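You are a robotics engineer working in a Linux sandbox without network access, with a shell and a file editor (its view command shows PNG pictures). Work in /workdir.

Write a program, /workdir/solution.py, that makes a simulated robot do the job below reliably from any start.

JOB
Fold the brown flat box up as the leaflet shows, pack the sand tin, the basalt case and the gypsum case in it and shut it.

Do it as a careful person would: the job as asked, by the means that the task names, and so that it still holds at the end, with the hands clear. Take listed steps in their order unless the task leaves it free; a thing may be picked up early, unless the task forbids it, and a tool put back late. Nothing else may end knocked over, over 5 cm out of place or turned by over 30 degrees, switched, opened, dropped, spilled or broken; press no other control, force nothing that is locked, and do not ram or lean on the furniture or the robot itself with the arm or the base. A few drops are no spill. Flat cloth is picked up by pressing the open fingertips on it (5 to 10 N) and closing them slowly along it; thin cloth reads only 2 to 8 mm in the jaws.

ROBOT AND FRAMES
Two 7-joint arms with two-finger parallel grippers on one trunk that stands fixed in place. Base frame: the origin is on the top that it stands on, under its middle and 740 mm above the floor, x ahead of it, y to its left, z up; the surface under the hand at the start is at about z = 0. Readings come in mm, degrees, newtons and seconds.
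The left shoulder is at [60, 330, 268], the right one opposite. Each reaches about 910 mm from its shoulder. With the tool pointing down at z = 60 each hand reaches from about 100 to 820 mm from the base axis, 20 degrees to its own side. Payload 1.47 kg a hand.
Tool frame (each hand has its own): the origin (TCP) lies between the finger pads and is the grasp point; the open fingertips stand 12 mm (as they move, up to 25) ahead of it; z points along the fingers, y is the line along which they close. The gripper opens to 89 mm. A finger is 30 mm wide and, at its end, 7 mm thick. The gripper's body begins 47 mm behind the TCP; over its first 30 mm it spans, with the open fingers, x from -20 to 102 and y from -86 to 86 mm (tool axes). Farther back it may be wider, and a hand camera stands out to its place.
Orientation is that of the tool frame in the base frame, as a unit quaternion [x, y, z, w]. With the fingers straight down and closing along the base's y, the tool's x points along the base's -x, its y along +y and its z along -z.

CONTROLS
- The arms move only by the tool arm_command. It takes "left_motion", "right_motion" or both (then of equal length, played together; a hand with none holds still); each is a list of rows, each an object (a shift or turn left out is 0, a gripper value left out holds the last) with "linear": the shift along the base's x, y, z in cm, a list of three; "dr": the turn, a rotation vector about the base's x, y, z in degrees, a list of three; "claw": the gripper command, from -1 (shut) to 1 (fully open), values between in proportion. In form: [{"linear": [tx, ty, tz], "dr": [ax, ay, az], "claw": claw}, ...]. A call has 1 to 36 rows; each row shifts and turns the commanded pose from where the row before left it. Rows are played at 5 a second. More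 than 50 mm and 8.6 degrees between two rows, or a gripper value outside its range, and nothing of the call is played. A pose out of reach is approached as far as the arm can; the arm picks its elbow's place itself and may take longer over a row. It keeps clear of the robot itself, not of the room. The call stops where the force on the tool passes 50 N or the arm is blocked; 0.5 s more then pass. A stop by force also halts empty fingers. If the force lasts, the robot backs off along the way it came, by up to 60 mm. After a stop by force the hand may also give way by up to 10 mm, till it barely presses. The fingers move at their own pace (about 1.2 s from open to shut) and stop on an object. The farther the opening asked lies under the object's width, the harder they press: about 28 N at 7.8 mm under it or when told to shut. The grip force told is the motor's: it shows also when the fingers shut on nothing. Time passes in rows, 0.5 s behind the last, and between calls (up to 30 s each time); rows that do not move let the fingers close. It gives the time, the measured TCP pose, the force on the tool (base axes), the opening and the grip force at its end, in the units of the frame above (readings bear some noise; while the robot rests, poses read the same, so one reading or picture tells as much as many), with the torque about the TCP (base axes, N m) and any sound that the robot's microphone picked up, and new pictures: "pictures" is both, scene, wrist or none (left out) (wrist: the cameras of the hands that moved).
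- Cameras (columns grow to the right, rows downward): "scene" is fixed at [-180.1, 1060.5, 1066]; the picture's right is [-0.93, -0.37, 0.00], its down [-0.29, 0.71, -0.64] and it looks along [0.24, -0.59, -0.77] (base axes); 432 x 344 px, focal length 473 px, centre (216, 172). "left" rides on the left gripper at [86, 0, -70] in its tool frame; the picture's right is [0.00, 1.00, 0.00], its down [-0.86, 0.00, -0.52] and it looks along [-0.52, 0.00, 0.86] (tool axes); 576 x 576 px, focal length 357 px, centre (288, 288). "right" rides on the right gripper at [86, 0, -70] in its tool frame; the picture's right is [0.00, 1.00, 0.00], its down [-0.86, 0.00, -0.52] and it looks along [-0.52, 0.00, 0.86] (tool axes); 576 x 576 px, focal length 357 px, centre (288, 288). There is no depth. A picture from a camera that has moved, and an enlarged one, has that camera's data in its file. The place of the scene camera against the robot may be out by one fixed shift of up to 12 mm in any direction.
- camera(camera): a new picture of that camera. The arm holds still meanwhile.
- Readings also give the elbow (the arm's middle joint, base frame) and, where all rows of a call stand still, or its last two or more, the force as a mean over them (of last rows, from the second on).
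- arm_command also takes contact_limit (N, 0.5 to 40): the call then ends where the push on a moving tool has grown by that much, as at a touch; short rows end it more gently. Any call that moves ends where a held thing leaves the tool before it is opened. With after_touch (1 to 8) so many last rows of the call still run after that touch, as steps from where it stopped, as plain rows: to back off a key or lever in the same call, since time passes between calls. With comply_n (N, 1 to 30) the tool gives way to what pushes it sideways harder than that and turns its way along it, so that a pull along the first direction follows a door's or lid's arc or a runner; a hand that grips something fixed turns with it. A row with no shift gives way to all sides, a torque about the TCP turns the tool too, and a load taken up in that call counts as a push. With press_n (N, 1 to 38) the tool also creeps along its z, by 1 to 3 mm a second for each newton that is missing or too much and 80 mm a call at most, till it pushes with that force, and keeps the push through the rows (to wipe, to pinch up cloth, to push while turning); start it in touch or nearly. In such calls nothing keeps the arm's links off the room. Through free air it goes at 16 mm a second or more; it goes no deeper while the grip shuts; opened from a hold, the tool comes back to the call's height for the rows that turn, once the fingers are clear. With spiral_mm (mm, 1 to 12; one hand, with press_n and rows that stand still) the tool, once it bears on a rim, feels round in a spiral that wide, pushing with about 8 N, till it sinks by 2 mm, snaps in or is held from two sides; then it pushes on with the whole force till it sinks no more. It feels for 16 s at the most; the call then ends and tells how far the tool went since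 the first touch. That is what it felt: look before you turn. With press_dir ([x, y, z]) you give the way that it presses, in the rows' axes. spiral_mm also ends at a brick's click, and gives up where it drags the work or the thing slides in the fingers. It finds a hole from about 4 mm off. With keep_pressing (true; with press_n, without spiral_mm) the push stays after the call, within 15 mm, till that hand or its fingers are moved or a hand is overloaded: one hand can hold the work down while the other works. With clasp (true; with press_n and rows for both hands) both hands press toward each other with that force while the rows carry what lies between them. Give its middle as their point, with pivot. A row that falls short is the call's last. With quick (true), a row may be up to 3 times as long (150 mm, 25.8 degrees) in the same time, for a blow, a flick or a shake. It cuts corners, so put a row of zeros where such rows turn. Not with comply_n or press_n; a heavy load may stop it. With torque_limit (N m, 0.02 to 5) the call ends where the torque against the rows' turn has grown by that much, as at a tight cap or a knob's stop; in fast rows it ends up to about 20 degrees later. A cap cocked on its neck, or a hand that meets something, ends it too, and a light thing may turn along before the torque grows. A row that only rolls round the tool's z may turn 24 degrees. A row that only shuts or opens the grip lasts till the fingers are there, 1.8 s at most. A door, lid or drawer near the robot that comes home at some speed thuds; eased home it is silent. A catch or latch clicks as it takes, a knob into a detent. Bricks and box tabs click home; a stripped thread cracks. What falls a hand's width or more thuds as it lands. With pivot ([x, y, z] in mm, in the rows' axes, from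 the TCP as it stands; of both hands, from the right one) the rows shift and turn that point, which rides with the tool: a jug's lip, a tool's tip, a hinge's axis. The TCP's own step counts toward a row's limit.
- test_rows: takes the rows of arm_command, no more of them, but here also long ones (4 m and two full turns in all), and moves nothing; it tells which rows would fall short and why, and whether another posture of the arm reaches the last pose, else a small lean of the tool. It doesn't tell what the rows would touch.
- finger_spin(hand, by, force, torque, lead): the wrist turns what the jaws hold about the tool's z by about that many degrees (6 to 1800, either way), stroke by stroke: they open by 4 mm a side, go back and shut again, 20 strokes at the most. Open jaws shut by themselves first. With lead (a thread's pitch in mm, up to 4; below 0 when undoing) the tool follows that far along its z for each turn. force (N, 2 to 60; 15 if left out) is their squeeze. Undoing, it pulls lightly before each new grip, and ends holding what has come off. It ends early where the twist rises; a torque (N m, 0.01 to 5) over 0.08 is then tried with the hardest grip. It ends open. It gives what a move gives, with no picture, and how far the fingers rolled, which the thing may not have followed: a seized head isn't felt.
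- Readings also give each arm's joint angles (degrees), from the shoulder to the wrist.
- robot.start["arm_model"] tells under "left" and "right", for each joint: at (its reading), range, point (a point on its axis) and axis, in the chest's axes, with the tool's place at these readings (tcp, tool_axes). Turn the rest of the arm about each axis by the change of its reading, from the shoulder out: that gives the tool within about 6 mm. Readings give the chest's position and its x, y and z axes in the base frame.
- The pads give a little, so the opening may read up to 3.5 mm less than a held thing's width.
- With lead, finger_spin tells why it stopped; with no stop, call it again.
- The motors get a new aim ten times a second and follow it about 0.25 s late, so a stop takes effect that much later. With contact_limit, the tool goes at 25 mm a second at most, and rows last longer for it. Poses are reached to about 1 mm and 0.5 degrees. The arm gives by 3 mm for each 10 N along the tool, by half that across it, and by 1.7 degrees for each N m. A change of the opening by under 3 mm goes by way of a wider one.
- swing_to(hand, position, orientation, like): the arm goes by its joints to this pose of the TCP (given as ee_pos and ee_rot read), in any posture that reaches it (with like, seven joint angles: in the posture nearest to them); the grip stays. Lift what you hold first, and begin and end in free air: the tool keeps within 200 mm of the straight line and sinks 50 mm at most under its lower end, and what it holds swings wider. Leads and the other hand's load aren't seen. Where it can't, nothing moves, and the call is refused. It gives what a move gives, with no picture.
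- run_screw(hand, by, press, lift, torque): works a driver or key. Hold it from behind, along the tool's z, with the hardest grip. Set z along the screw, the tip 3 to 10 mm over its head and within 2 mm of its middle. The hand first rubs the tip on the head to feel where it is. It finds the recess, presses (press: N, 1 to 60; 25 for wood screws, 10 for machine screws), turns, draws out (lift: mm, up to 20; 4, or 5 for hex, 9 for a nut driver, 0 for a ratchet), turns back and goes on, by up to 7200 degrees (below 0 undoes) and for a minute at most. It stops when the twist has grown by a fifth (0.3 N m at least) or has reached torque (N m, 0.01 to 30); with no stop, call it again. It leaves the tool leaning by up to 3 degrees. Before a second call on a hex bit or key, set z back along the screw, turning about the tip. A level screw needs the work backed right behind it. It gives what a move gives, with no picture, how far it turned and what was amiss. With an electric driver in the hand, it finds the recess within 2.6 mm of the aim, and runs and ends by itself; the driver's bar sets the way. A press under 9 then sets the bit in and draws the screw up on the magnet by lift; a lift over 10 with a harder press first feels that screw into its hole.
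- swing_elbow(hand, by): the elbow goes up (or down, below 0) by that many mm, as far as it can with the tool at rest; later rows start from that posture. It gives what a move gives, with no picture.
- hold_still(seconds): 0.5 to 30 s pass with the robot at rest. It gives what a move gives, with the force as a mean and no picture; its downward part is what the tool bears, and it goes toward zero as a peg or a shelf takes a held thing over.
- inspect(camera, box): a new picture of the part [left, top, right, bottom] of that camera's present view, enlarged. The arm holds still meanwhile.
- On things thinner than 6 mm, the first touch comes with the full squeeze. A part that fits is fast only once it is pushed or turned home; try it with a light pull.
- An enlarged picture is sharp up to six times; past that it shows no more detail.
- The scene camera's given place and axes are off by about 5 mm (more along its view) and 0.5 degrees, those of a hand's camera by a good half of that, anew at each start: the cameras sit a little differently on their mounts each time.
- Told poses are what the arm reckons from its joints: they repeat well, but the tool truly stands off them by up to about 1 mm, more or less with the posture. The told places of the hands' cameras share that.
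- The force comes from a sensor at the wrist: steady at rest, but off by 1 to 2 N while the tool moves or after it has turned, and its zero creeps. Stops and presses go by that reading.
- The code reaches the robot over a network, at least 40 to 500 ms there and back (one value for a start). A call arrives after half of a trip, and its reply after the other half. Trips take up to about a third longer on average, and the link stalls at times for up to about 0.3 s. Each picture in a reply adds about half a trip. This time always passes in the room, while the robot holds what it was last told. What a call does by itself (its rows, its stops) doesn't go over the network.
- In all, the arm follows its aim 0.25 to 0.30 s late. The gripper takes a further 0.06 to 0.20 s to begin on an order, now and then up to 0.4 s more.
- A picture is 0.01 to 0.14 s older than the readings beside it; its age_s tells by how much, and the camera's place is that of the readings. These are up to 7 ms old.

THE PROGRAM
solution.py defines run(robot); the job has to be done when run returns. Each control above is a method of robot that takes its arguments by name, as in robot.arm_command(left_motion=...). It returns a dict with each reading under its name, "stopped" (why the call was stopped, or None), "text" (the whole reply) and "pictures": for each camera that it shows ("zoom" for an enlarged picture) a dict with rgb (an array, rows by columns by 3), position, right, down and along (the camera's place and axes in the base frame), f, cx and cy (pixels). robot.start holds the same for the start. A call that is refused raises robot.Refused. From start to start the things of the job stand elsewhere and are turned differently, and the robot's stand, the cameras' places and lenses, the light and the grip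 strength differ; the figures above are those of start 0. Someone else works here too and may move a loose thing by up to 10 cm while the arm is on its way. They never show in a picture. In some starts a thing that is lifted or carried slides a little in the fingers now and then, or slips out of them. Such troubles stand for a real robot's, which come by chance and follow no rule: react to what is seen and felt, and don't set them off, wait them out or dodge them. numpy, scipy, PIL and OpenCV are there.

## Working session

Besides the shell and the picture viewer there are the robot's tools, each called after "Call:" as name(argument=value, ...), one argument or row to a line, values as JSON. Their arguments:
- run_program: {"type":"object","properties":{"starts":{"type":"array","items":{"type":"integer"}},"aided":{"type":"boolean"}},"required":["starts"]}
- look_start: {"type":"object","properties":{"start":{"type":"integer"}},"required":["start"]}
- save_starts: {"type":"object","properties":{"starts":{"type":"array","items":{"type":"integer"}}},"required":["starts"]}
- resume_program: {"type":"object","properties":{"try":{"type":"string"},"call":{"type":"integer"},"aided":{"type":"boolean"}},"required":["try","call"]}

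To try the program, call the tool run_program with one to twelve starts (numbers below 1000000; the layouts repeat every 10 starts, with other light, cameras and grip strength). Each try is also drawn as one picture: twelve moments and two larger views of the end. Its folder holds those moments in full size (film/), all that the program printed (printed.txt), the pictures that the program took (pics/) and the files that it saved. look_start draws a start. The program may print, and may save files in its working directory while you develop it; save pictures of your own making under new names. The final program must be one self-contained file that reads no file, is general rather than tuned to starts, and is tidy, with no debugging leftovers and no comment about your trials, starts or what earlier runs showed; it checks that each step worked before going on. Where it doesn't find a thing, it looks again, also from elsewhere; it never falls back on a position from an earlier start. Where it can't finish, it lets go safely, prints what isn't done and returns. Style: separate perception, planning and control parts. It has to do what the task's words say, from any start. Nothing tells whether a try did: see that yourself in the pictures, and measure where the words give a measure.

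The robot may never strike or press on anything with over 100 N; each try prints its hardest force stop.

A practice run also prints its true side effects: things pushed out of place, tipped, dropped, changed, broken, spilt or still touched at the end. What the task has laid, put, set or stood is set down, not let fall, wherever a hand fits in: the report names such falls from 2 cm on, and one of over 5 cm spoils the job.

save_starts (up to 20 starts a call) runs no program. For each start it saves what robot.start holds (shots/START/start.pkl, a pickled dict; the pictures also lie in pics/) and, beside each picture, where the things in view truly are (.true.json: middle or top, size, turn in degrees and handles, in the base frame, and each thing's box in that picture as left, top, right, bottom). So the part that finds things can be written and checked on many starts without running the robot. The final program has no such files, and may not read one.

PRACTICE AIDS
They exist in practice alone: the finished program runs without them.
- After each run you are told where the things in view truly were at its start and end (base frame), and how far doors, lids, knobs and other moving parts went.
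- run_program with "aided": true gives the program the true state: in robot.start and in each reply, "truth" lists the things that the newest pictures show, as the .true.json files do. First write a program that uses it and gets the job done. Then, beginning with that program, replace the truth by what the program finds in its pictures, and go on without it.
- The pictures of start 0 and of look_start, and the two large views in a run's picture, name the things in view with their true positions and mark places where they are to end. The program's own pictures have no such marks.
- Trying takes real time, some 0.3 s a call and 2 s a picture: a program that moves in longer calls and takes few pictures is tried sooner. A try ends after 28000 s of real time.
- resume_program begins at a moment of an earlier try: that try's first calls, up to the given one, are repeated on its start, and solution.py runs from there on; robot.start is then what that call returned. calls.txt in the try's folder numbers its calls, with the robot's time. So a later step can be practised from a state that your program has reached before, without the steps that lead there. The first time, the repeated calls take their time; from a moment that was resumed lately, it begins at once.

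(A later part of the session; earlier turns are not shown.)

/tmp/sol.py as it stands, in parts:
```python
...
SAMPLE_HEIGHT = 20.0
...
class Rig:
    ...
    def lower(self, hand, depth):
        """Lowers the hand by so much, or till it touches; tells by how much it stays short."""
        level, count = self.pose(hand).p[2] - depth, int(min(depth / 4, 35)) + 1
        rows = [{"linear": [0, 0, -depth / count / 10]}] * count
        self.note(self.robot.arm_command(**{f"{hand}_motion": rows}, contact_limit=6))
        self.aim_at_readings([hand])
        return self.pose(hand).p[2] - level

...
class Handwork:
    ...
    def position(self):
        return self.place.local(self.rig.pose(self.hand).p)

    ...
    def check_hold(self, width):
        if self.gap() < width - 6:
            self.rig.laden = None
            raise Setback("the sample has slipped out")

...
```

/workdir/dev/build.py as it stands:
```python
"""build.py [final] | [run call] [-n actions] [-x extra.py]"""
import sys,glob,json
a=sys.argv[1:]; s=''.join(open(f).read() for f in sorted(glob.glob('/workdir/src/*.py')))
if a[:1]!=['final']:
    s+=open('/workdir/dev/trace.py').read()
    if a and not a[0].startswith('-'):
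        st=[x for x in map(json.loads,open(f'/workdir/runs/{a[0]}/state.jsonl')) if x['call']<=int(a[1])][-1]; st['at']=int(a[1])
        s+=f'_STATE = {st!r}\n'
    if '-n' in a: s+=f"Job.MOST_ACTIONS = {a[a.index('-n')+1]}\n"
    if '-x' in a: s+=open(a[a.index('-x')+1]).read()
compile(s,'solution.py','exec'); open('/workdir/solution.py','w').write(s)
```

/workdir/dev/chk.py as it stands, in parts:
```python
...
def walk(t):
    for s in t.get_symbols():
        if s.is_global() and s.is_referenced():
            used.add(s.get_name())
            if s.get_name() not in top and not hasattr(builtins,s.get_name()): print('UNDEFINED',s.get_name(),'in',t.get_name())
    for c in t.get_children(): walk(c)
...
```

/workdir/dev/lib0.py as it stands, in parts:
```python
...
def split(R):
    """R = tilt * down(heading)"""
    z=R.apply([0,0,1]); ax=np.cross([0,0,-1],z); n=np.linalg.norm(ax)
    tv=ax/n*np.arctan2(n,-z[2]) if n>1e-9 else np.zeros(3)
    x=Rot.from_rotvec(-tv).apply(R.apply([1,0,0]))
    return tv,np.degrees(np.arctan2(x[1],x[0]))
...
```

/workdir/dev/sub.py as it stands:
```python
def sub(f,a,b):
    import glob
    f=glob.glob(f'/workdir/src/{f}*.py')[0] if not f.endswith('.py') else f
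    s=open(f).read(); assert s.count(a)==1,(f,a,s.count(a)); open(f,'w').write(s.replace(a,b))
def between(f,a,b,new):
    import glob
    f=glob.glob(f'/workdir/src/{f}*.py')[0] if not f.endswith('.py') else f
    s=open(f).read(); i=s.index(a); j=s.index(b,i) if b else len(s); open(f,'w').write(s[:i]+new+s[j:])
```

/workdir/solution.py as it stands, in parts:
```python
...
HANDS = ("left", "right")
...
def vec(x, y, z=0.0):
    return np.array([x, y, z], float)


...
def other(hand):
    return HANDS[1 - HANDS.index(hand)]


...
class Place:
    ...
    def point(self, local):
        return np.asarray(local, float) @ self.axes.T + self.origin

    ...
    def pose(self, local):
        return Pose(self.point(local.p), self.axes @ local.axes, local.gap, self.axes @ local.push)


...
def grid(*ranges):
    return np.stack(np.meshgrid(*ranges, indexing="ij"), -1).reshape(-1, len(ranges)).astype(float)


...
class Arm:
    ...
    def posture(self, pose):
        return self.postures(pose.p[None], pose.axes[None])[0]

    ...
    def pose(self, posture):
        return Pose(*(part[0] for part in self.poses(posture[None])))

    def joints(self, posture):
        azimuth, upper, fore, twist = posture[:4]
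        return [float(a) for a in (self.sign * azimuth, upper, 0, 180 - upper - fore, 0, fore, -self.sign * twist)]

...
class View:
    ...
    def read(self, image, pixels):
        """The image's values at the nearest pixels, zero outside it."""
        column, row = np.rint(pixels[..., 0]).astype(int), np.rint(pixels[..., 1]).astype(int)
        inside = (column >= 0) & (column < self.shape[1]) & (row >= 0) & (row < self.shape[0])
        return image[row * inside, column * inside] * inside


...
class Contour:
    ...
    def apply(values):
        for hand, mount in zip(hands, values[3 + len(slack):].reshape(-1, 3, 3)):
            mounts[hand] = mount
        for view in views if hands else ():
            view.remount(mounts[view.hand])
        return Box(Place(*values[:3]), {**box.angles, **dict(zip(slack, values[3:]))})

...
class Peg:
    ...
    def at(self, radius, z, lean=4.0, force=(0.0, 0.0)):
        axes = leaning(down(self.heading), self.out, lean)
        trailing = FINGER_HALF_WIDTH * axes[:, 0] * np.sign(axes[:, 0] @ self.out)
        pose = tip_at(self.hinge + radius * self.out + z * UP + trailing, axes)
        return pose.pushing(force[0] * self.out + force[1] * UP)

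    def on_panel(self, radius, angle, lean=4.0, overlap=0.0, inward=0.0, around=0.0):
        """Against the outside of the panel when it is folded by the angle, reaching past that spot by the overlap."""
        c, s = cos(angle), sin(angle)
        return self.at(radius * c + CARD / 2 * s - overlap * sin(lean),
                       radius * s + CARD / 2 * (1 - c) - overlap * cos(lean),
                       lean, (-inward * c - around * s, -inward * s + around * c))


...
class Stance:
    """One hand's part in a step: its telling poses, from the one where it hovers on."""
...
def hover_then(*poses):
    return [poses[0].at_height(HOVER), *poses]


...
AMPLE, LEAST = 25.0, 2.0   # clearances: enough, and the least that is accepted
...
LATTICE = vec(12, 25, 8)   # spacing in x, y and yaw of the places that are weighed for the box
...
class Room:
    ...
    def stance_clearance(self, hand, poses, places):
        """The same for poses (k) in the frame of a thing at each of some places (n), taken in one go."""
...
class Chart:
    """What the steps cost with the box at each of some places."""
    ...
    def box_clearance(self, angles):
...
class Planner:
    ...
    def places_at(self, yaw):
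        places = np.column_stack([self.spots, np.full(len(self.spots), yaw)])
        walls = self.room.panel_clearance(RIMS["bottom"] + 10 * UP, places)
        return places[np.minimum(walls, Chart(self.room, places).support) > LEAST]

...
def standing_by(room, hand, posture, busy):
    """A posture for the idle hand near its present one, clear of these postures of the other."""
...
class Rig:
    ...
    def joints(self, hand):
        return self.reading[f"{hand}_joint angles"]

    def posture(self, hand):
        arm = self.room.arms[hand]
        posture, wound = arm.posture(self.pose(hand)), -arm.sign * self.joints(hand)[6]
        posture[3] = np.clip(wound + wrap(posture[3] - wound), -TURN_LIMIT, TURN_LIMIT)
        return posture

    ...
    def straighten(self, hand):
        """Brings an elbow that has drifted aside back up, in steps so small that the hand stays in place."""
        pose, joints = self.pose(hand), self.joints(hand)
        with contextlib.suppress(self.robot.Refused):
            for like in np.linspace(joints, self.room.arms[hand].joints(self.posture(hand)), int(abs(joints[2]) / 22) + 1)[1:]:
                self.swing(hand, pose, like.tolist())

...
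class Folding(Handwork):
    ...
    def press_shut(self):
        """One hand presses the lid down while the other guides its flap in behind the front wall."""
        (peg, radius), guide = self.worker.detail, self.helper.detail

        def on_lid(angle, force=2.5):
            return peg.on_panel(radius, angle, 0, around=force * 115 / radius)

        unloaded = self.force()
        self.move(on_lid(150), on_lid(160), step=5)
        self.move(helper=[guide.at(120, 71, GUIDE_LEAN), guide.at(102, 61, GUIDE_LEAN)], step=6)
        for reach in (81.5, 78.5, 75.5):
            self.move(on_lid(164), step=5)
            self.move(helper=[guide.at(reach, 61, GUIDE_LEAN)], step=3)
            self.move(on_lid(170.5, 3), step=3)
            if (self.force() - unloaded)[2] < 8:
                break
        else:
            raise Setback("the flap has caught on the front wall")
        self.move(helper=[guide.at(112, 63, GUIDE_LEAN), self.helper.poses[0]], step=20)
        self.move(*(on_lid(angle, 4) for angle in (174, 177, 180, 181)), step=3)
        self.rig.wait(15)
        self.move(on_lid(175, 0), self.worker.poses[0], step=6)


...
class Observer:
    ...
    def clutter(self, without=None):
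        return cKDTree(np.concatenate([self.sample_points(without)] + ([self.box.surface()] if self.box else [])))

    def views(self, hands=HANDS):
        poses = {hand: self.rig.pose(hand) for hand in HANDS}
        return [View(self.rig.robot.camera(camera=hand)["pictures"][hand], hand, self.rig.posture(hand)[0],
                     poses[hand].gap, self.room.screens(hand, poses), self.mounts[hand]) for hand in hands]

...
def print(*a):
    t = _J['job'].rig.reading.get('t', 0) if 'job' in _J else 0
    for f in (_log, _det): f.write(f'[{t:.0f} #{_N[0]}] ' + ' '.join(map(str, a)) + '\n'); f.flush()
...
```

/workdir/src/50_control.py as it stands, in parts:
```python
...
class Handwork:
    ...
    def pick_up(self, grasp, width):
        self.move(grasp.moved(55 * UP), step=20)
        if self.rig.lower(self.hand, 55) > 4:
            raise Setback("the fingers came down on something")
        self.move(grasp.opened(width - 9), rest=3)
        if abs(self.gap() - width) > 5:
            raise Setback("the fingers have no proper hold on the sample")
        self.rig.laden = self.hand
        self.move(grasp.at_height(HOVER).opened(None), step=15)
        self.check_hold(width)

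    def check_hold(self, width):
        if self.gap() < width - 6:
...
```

```bash
cd /workdir/dev && python3 - <<'E'
from sub import *
sub('50','''        self.check_hold(width)
        if self.rig.lower(self.hand, self.position()[2] - grasp.p[2] - level + 0.5) > 12:
''','''        """A sample that has slid in the fingers touches down early, but not by its whole height."""
        self.check_hold(width)
        if self.rig.lower(self.hand, self.position()[2] - grasp.p[2] - level + 0.5) > SAMPLE_HEIGHT - 2:
''')
E
cd .. && sed -n '/^class Chart/,/^def viewpoints/p' src/45_planner.py
```

```text
class Chart:
    """What the steps cost with the box at each of some places."""

    def __init__(self, room, places):
        self.room, self.places = room, places
        self.support = 30 - room.table.distance(placed(places, OUTLINES["bottom"])).max(1)
        self.panels, self.grips, self.steps = {}, {}, {}

    def box_clearance(self, angles):
        spare, frames = self.support, panel_frames(angles)
        for name, rim in RIMS.items():
            points = rim @ frames[name][0].T + frames[name][1]
            key = np.rint(points).tobytes()
            if key not in self.panels:
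                self.panels[key] = self.room.panel_clearance(points, self.places)
            spare = np.minimum(spare, self.panels[key])
        return spare

    def tolls(self, angles):
        """By what factor sliding the box costs more where it, or the hand on its wall, has little room."""
        grips = walls_to_grip(angles)
        for grip in set(grips) - self.grips.keys():
            self.grips[grip] = np.maximum(*(self.room.stance_clearance(hand, grip.poses, self.places)[1] for hand in HANDS))
        spare = np.minimum(self.box_clearance(angles), np.max([self.grips[grip] for grip in grips], 0) - 7 if grips else AMPLE)
        return 1 + 0.008 * np.maximum(AMPLE - spare, 0) ** 2 + 4 * np.maximum(5 - spare, 0)

    def hands(self, step, grudges=None, leeway=0.0):
        """For each place the least cost of the hands' stances, and the working hand and the stances for it."""
        cost, choice = np.full(len(self.places), np.inf), np.full(len(self.places), None)
        for hand in HANDS:
            workers = {worker: self.room.stance_clearance(hand, worker.poses, self.places)
                       for worker in dict.fromkeys(pair[0] for pair in step.pairs)}
            reached = np.flatnonzero(np.max([spare for _, spare in workers.values()], 0) + leeway >= LEAST)
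            for helper in dict.fromkeys(pair[1] for pair in step.pairs) if len(reached) else ():
                helper_balls, helper_spare = self.room.stance_clearance(other(hand), helper.poses, self.places[reached])
                for worker, _, extra in (pair for pair in step.pairs if pair[1] is helper):
                    balls, spare = workers[worker]
                    extra += worker.cost + helper.cost + (grudges or {}).get((hand, worker), 0)
                    spare = np.minimum(spare[reached], helper_spare) + leeway
                    hopeful = crowding(spare) + extra < cost[reached]
                    index, moments = reached[hopeful], np.arange(max(len(worker.poses), len(helper.poses)))
                    between = apart(balls[index].take(moments, 1, mode="clip"),
                                    helper_balls[hopeful].take(moments, 1, mode="clip")).min(1)
                    total = crowding(np.minimum(spare[hopeful], between)) + extra
                    better = total < cost[index]
                    cost[index[better]], choice[index[better]] = total[better], Casting(hand, worker, helper)
        return cost, choice

    def cost(self, step, angles):
        if step not in self.steps:
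            self.steps[step] = self.hands(step)[0]
        stages = [{**angles, **{name: angles[name] + share * (end - angles[name]) for name, end in step.result.items()}}
                  for share in (0.15, 0.5, 1)]
        stages += [{**angles, **passed} for passed in step.passing]
        return self.steps[step] + crowding(np.min([self.box_clearance(stage) for stage in stages], 0))


@dataclass(frozen=True)
class Casting:
    """Which hand works in a step, and how both stand."""
    hand: str
    worker: Stance
    helper: Stance


@dataclass(frozen=True)
class Leg:
    step: Step
    angles: dict     # before the step
    way: np.ndarray  # the places by which the box gets there, from its last one on


class Roadmap:
    """Places of the box, linked where it can slide from one to the next; it stands at the first."""

    def __init__(self, places):
        tree = cKDTree(places / LATTICE)
        links = tree.query_pairs(1.01, p=np.inf) | {(0, k) for k in tree.query(places[0] / LATTICE, 12)[1] if k}
        self.ends = np.array(list(links)).T
        self.lengths = norm((places[self.ends[0]] - places[self.ends[1]]) * [0.03, 0.03, 0.1]) + 1e-3

    def cheapest(self, tolls, values):
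        """For each place the least sum of a way's cost and the value at its end, and the next place on that way."""
        (a, b), count = self.ends, len(values)
        costs = self.lengths * (tolls[a] + tolls[b]) / 2
        links = np.concatenate([a, b, np.full(count, count)]), np.concatenate([b, a, np.arange(count)])
        graph = csr_matrix((np.concatenate([costs, costs, values]), links), (count + 1, count + 1))
        totals, onward = dijkstra(graph, indices=count, return_predecessors=True)
        return totals[:count], onward[:count]


def spots_to_drag(place, goal):
    """Pulled in line with its middle, the flat blank does not turn."""
    middle, way = vec(0, 80), place.local(goal.origin)
    return [replace(stance, cost=0.4 * norm(np.cross(stance.detail - middle, way)) / max(norm(way), 1)
                    + 0.03 * norm(stance.detail - middle))
            for stance in holding_stances(grid([-40, 0, 40], [0, 40, 80, 120, 160]))]


class Planner:
    """Chooses where the box stands for each step, and how it and the samples get to their places."""

    def __init__(self, room, yaw):
        self.room = room
        self.spots = grid(np.arange(120, 331, LATTICE[0]), np.arange(-400, 401, LATTICE[1]))
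        self.crosswise = 180.0 * round(yaw / 180)
        self.chart = Chart(room, np.concatenate([self.places_at(self.crosswise + k * LATTICE[2]) for k in range(-2, 3)]))
        self.tried = collections.defaultdict(list)   # the places where each step has been tried

    def places_at(self, yaw):
        places = np.column_stack([self.spots, np.full(len(self.spots), yaw)])
        walls = self.room.panel_clearance(RIMS["bottom"] + 10 * UP, places)
        return places[np.minimum(walls, Chart(self.room, places).support) > LEAST]

    def itinerary(self, box, steps):
        """The cheapest order of the steps, each with a place for the box."""
        flat = not walls_to_grip(box.angles)
        here = vec(box.place.x, box.place.y, self.crosswise + wrap(box.place.yaw - self.crosswise))
        charts = Chart(self.room, np.vstack([here] + [self.places_at(here[2])] * flat)), self.chart
        places = np.concatenate([chart.places for chart in charts])
        roadmap, known = Roadmap(places), {}

        def cost(step, angles):
            return (np.concatenate([chart.cost(step, angles) for chart in charts])
                    + sum(12 * (norm(places[:, :2] - tried.array[:2]) < 40) for tried in self.tried[step]))

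        def solve(left, angles):
            """For each place the cost of the steps that are left, whether to move, where to, and the step to do."""
            if left and left not in known:
                options = [step for step in left if any(step in stage and left[0] in stage for stage in STAGES)]
                costs = np.array([cost(step, angles) + solve(tuple(s for s in left if s is not step),
                                                             {**angles, **step.result})[0] for step in options])
                tolls = np.concatenate([chart.tolls(angles) for chart in charts])
                if flat and left == steps:   # a flat blank can be dragged but not turned
                    tolls[len(charts[0].places):] = np.inf
                moved, onward = roadmap.cheapest(tolls, costs.min(0) + MOVING_COST)
                moving = (moved < costs.min(0)) & (not wings_tucked(angles))
                known[left] = np.where(moving, moved, costs.min(0)), moving, onward, [options[k] for k in costs.argmin(0)]
            return known[left] if left else (np.zeros(len(places)),)

        if not np.isfinite(solve(steps, box.angles)[0][0]):
            raise Setback("there is no room for the hands")
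        legs, way, angles, left = [], [0], box.angles, steps
        while left:
            _, moving, onward, best = known[left]
            way = way[-1:]
            while moving[way[0]] and onward[way[-1]] < len(places):
                way.append(onward[way[-1]])
            step = best[way[-1]]
            legs.append(Leg(step, angles, places[way]))
            angles, left = {**angles, **step.result}, tuple(s for s in left if s is not step)
        return legs

    def casting(self, step, place, grudges):
        """The hands and stances for a step at this place; if need be, they make do with less room."""
        for leeway in (0, 10, 20):
            casting = Chart(self.room, place.array[None]).hands(step, grudges, leeway)[1][0]
            if casting:
                return casting
        raise Setback("there is no room for the hands")

    def route(self, leg):
        """Places (n, 3) along which the box slides to the leg's place, without the way's needless corners."""
        def cost(*knots):
            return Chart(self.room, subdivided(knots)).tolls(leg.angles).sum()

        kept = [leg.way[0]]
        for knot, following in zip(leg.way[1:], leg.way[2:]):
            if cost(kept[-1], knot, following) < cost(kept[-1], following) - 0.5:
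                kept.append(knot)
        return subdivided(kept + [leg.way[-1]])

    def escort(self, route, stances):
        """The hand and stance that can follow the box farthest along the route, and that part of the route."""
        options = []
        for hand, stance in itertools.product(HANDS, stances):
            spare = self.room.stance_clearance(hand, stance.poses, route)[1]
            for least in (8, LEAST):
                count = np.argmax(np.append(spare, -1) < least)
                if count > 1:
                    options.append((-least, -count, stance.cost + float(crowding(spare[:count].min())), hand, stance))
        if not options:
            raise Setback("no hand can shift the box")
        _, count, _, hand, stance = min(options, key=lambda option: option[:3])
        return hand, stance, route[:-count]

    def claimed_ground(self, legs):
        """Points of the table that the box will pass over."""
        points = [placed(np.vstack([leg.way[-1], *self.route(leg)[2:]]), folded(SURFACE, leg.angles)) for leg in legs]
        return cKDTree(np.concatenate(points).reshape(-1, 3)[:, :2])

    def free_spots(self, claimed, neighbours):
        """Goals on the table where a sample is out of the way."""
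        spots = grid(range(-400, 701, 25), range(-700, 701, 25), [10])
        free = (self.room.table.distance(spots) < -60) & (claimed.query(spots[:, :2])[0] > 120)
        free &= self.room.distance(spots) > 90
        for place in neighbours:
            free &= norm(spots - place.origin) > 115
        return np.reshape([(x, y, yaw, 0) for x, y, _ in spots[free] for yaw in range(0, 360, 45)], (-1, 4))

    def transfer(self, sample, place, goals, into_box, clutter):
        """The best hand, grasp (in the sample's frame), width and goal; goals are rows of x, y, yaw and a cost."""
        options = []
        for hand, (heading, width), lean in itertools.product(HANDS, sample.grips, (0, 10, -10, 20, -20, 28, -28)):
            grasp = grasp_pose(heading, width, lean)
            balls, spare = self.room.stance_clearance(hand, grasp_stance(grasp), place.array[None])
            fingers = balls[0, 1, -len(FINGER_BALLS):]
            beside = (clutter.query(fingers)[0] - FINGER_BALLS[:, 3]).min() + 12
            cost = crowding(min(spare[0], beside)) + 0.3 * max(60 - spare[0], 0) + 1.5 * abs(lean) + 0.6 * width
            if np.isfinite(cost) and len(goals) and (not into_box or (lean == 0 and width < 60)):
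                poses = grasp_stance(grasp) + grasp_stance(grasp_pose(heading, width, 0))
                spare = self.room.stance_clearance(hand, poses, goals)[1]
                costs = (cost + goals[:, 3] + crowding(spare) + 0.3 * np.maximum(60 - spare, 0)
                         + 0.02 * norm(goals[:, :2] - place.array[:2]) + 0.01 * abs(wrap(goals[:, 2] - place.yaw)))
                options.append((costs.min(), hand, grasp, width, Place(*goals[costs.argmin(), :3])))
        best = min(options, key=lambda option: option[0], default=(np.inf,))
        return best[1:] if np.isfinite(best[0]) else None


def free_slots(box, sample, others):
    """Goals in the box where the sample and the fingers keep clear of these points of the other samples."""
    slots = np.vstack([vec(*sample.slot), grid([-40, 0, 40], [-38, 0, 38], [0])])
    taken = (abs(box.place.local(others)[:, None, :2] - slots[:, :2]) < (39, 42)).all(2).any(0)
    return np.reshape([(*box.place.point(slot)[:2], box.place.yaw + yaw, 0.3 * norm(slot - slots[0]))
                       for slot in slots[~taken] for yaw in range(0, 360, sample.symmetry)], (-1, 4))


def grasp_pose(heading, width, lean):
    axes = leaning(down(heading), down(heading)[:, 0], lean)
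    lowest = 4.5 + FINGER_HALF_WIDTH * sin(abs(lean))
    tips = vec(0, 0, SAMPLE_HEIGHT / 2) + axes[:, 2] * (SAMPLE_HEIGHT / 2 - lowest) / cos(lean)
    return tip_at(tips, axes, width).opened(min(WIDE_OPEN, width + 22))


def grasp_stance(grasp):
    return [grasp.at_height(HOVER + 25), grasp]


def viewpoints(room, box, height=380.0, swing=0.0):
```

```bash
cd /workdir/dev && python3 - <<'E'
from sub import *
sub('50','"the flap has caught on the front wall"','"the lid does not go down"')
E
cd .. && python3 dev/build.py final && wc solution.py && awk 'length>120{print FILENAME":"FNR": "$0}' src/*.py; python3 -m pyflakes solution.py 2>&1 | head; python3 - <<'E'
import ast,re,collections
s=open('solution.py').read(); t=ast.parse(s)
words=collections.Counter(re.findall(r'[A-Za-z_]\w*',s))
for n in ast.walk(t):
    if isinstance(n,(ast.FunctionDef,ast.ClassDef)) and words[n.name]<2: print('unused def',n.name)
    if isinstance(n,ast.Name) and isinstance(n.ctx,ast.Store) and words[n.id]<2: print('unused name',n.id)
    if isinstance(n,ast.Attribute) and isinstance(n.ctx,ast.Store) and words[n.attr]<2: print('unused attr',n.attr)
    if isinstance(n,ast.alias) and words[(n.asname or n.name).split('.')[-1]]<2: print('unused import',n.name)
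    if isinstance(n,ast.FunctionDef):
        loads={m.id for m in ast.walk(n) if isinstance(m,ast.Name) and isinstance(m.ctx,ast.Load)}
        for a in [a.arg for a in n.args.args]+[m.id for m in ast.walk(n) if isinstance(m,ast.Name) and isinstance(m.ctx,ast.Store)]:
            if a not in loads and a not in('self','_'): print('unused local',n.name,a)
E
grep -nE "open\(|print\(|truth|debug|TODO|trial|earlier|layout" solution.py
```

```text
  2293  13225 114410 solution.py
src/15_robot.py:76:         """Poses (n) as rows of angles: the arm's azimuth, the pitch of both links, the hand's twist and its two tilts."""
src/30_perception.py:89:         tips.append(vec((end * columns).sum() / max(end.sum(), 1), np.interp(60, area, rows[:, 0] + 0.5), views[0].focal))
src/40_steps.py:119:         worker = Stance(hover_then(peg.at(width + 7, 0, 1), *(peg.on_panel(width - 11, angle) for angle in (90, farthest))),
src/45_planner.py:112:             self.grips[grip] = np.maximum(*(self.room.stance_clearance(hand, grip.poses, self.places)[1] for hand in HANDS))
src/45_planner.py:113:         spare = np.minimum(self.box_clearance(angles), np.max([self.grips[grip] for grip in grips], 0) - 7 if grips else AMPLE)
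src/45_planner.py:196:         self.chart = Chart(room, np.concatenate([self.places_at(self.crosswise + k * LATTICE[2]) for k in range(-2, 3)]))
src/45_planner.py:227:                 known[left] = np.where(moving, moved, costs.min(0)), moving, onward, [options[k] for k in costs.argmin(0)]
src/45_planner.py:334:         p = box.place.point([vec(0, middle + end * (130 + shift), height) for shift in outward]) + np.outer(ahead, [1, 0, 0])
src/45_planner.py:370:             things = np.minimum(things, self.clutter.query(p[:, None] + grid([-30, 0, 30], [-30, 0, 30], [-30]))[0].min(1))
src/50_control.py:104:             for like in np.linspace(joints, self.room.arms[hand].joints(self.posture(hand)), int(abs(joints[2]) / 22) + 1)[1:]:
src/60_job.py:239:         idle = self.room.arms[other(hand)].pose(standing_by(self.room, other(hand), self.rig.posture(other(hand)), busy))
python3.13: No module named pyflakes
unused def run
623:        trial = apply(prior + change * spread)
624:        misses = np.concatenate([contour.misses(trial) for contour in contours])
2142:                print("Setback:", setback)
2293:    print("Not done: " + "; ".join(undone) + "." if undone else "The box is folded, packed and shut.")
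```

```bash
cd /workdir/dev && python3 - <<'E'
from sub import *
sub('15','''"""Poses (n) as rows of angles: the arm's azimuth, the pitch of both links, the hand's twist and its two tilts."""''','''"""Poses (n) as rows: the arm's azimuth, the pitch of both links, the hand's twist and its two tilts."""''')
sub('30','''        tips.append(vec((end * columns).sum() / max(end.sum(), 1), np.interp(60, area, rows[:, 0] + 0.5), views[0].focal))
''','''        column, row = (end * columns).sum() / max(end.sum(), 1), np.interp(60, area, rows[:, 0] + 0.5)
        tips.append(vec(column, row, views[0].focal))
''')
sub('30','''        trial = apply(prior + change * spread)
        misses = np.concatenate([contour.misses(trial) for''','''        candidate = apply(prior + change * spread)
        misses = np.concatenate([contour.misses(candidate) for''')
sub('40','''        worker = Stance(hover_then(peg.at(width + 7, 0, 1), *(peg.on_panel(width - 11, angle) for angle in (90, farthest))),
                        0.04 * abs(along - np.mean(alongs)), peg)
''','''        bending = [peg.on_panel(width - 11, angle) for angle in (90, farthest)]
        worker = Stance(hover_then(peg.at(width + 7, 0, 1), *bending), 0.04 * abs(along - np.mean(alongs)), peg)
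''')
sub('45','''            self.grips[grip] = np.maximum(*(self.room.stance_clearance(hand, grip.poses, self.places)[1] for hand in HANDS))
        spare = np.minimum(self.box_clearance(angles), np.max([self.grips[grip] for grip in grips], 0) - 7 if grips else AMPLE)
''','''            self.grips[grip] = np.maximum(*(self.room.stance_clearance(hand, grip.poses, self.places)[1]
                                            for hand in HANDS))
        for_hand = np.max([self.grips[grip] for grip in grips], 0) - 7 if grips else AMPLE
        spare = np.minimum(self.box_clearance(angles), for_hand)
''')
sub('45','''        self.chart = Chart(room, np.concatenate([self.places_at(self.crosswise + k * LATTICE[2]) for k in range(-2, 3)]))
''','''        places = [self.places_at(self.crosswise + k * LATTICE[2]) for k in range(-2, 3)]
        self.chart = Chart(room, np.concatenate(places))
''')
sub('45','''                known[left] = np.where(moving, moved, costs.min(0)), moving, onward, [options[k] for k in costs.argmin(0)]
''','''                chosen = [options[k] for k in costs.argmin(0)]
                known[left] = np.where(moving, moved, costs.min(0)), moving, onward, chosen
''')
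sub('45','''        p = box.place.point([vec(0, middle + end * (130 + shift), height) for shift in outward]) + np.outer(ahead, [1, 0, 0])
''','''        p = box.place.point([vec(0, middle + end * (130 + shift), height) for shift in outward])
        p[:, 0] += ahead
''')
sub('45','''            things = np.minimum(things, self.clutter.query(p[:, None] + grid([-30, 0, 30], [-30, 0, 30], [-30]))[0].min(1))
''','''            load = p[:, None] + grid([-30, 0, 30], [-30, 0, 30], [-30])
            things = np.minimum(things, self.clutter.query(load)[0].min(1))
''')
sub('50','''        with contextlib.suppress(self.robot.Refused):
            for like in np.linspace(joints, self.room.arms[hand].joints(self.posture(hand)), int(abs(joints[2]) / 22) + 1)[1:]:
''','''        upright = self.room.arms[hand].joints(self.posture(hand))
        with contextlib.suppress(self.robot.Refused):
            for like in np.linspace(joints, upright, int(abs(joints[2]) / 22) + 1)[1:]:
''')
sub('60','''        idle = self.room.arms[other(hand)].pose(standing_by(self.room, other(hand), self.rig.posture(other(hand)), busy))
''','''        aside = standing_by(self.room, other(hand), self.rig.posture(other(hand)), busy)
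        idle = self.room.arms[other(hand)].pose(aside)
''')
E
cd .. && python3 dev/build.py final && awk 'length>120' solution.py | wc -l && cd dev && timeout 500 python3 fake.py 1 2 2>&1 | tail -6 | cut -c1-300; cd ..; python3 dev/build.py final; md5sum solution.py; tail -8 solution.py
```

```text
0
                                       {hand: arms[hand].posture(goals[hand]) for hand in HANDS}):
                                       ^^^^^^^^^^^^^^^^^^^^^^^^^^^^^^^^^^^^^^^^^^^^^^^^^^^^^^^^^^
  File "/workdir/dev/fake.py", line 46, in sw
    o=r.room.arms[other(h)]; c=r.clearance(h,np.linspace(at[h],p,30),o.balls(*o.poses(at[other(h)][None]),r.gaps[other(h)])[0][0]); m=min(m,c.min()); at[h]=p
                               ^^^^^^^^^^^
AttributeError: 'Router' object has no attribute 'clearance'. Did you mean: 'clearances'?
8130d346079bdef02416418475571f50  solution.py
        return True


def run(robot):
    job = Job(robot)
    job.work()
    undone = job.undone()
    print("Not done: " + "; ".join(undone) + "." if undone else "The box is folded, packed and shut.")
```

```bash
cd /workdir/dev && sed -i 's/c=r.clearance(h,\(.*\)\[0\]\[0\]); m=min/c=r.clearances(h,\1[0][0])[0]; m=min/' fake.py && timeout 560 python3 fake.py 1 2 2>&1 | tail -6 | cut -c1-300; cd ..; python3 dev/build.py final; md5sum solution.py
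```

```text
L1: <0s n2 c-6> pick(r,53,0) put(-125,-125) <8s n5 c37> <3s n4 c38> rais:rs <7s n4 c28> pick(l,48,0) put(225,625) pick(l,70,0) put(-25,625) CARRY(228,-25,0;c20) rais:ls fold:lbe fold:rfe CARRY(192,25,16;c22) fold:lfe fold:rbe roll:fw roll:fw roll:fw CARRY(204,-100,-8;c32) rais:lw <4s n3 c38> rais:rw
   t 1152 calls 452 cpu 130 route cpu,n [ 59.6 159. ] 67
L2: pick(l,53,0) put(450,200) pick(r,48,0) put(375,-500) pick(r,70,10) put(275,-575) DRAG(144,61,176;c14) DRAG(144,125,176;c16) rais:ls CARRY(192,-75,180;c8) <4s n4 c35> rais:rs <4s n5 c35> CARRY(156,-25,164;c8) fold:rfe CARRY(192,125,172;c15) CARRY(216,175,164;c16) fold:rbe CARRY(168,125,164;c19) f
   t 1396 calls 544 cpu 106 route cpu,n [ 36.1 194. ] 86
8130d346079bdef02416418475571f50  solution.py
```

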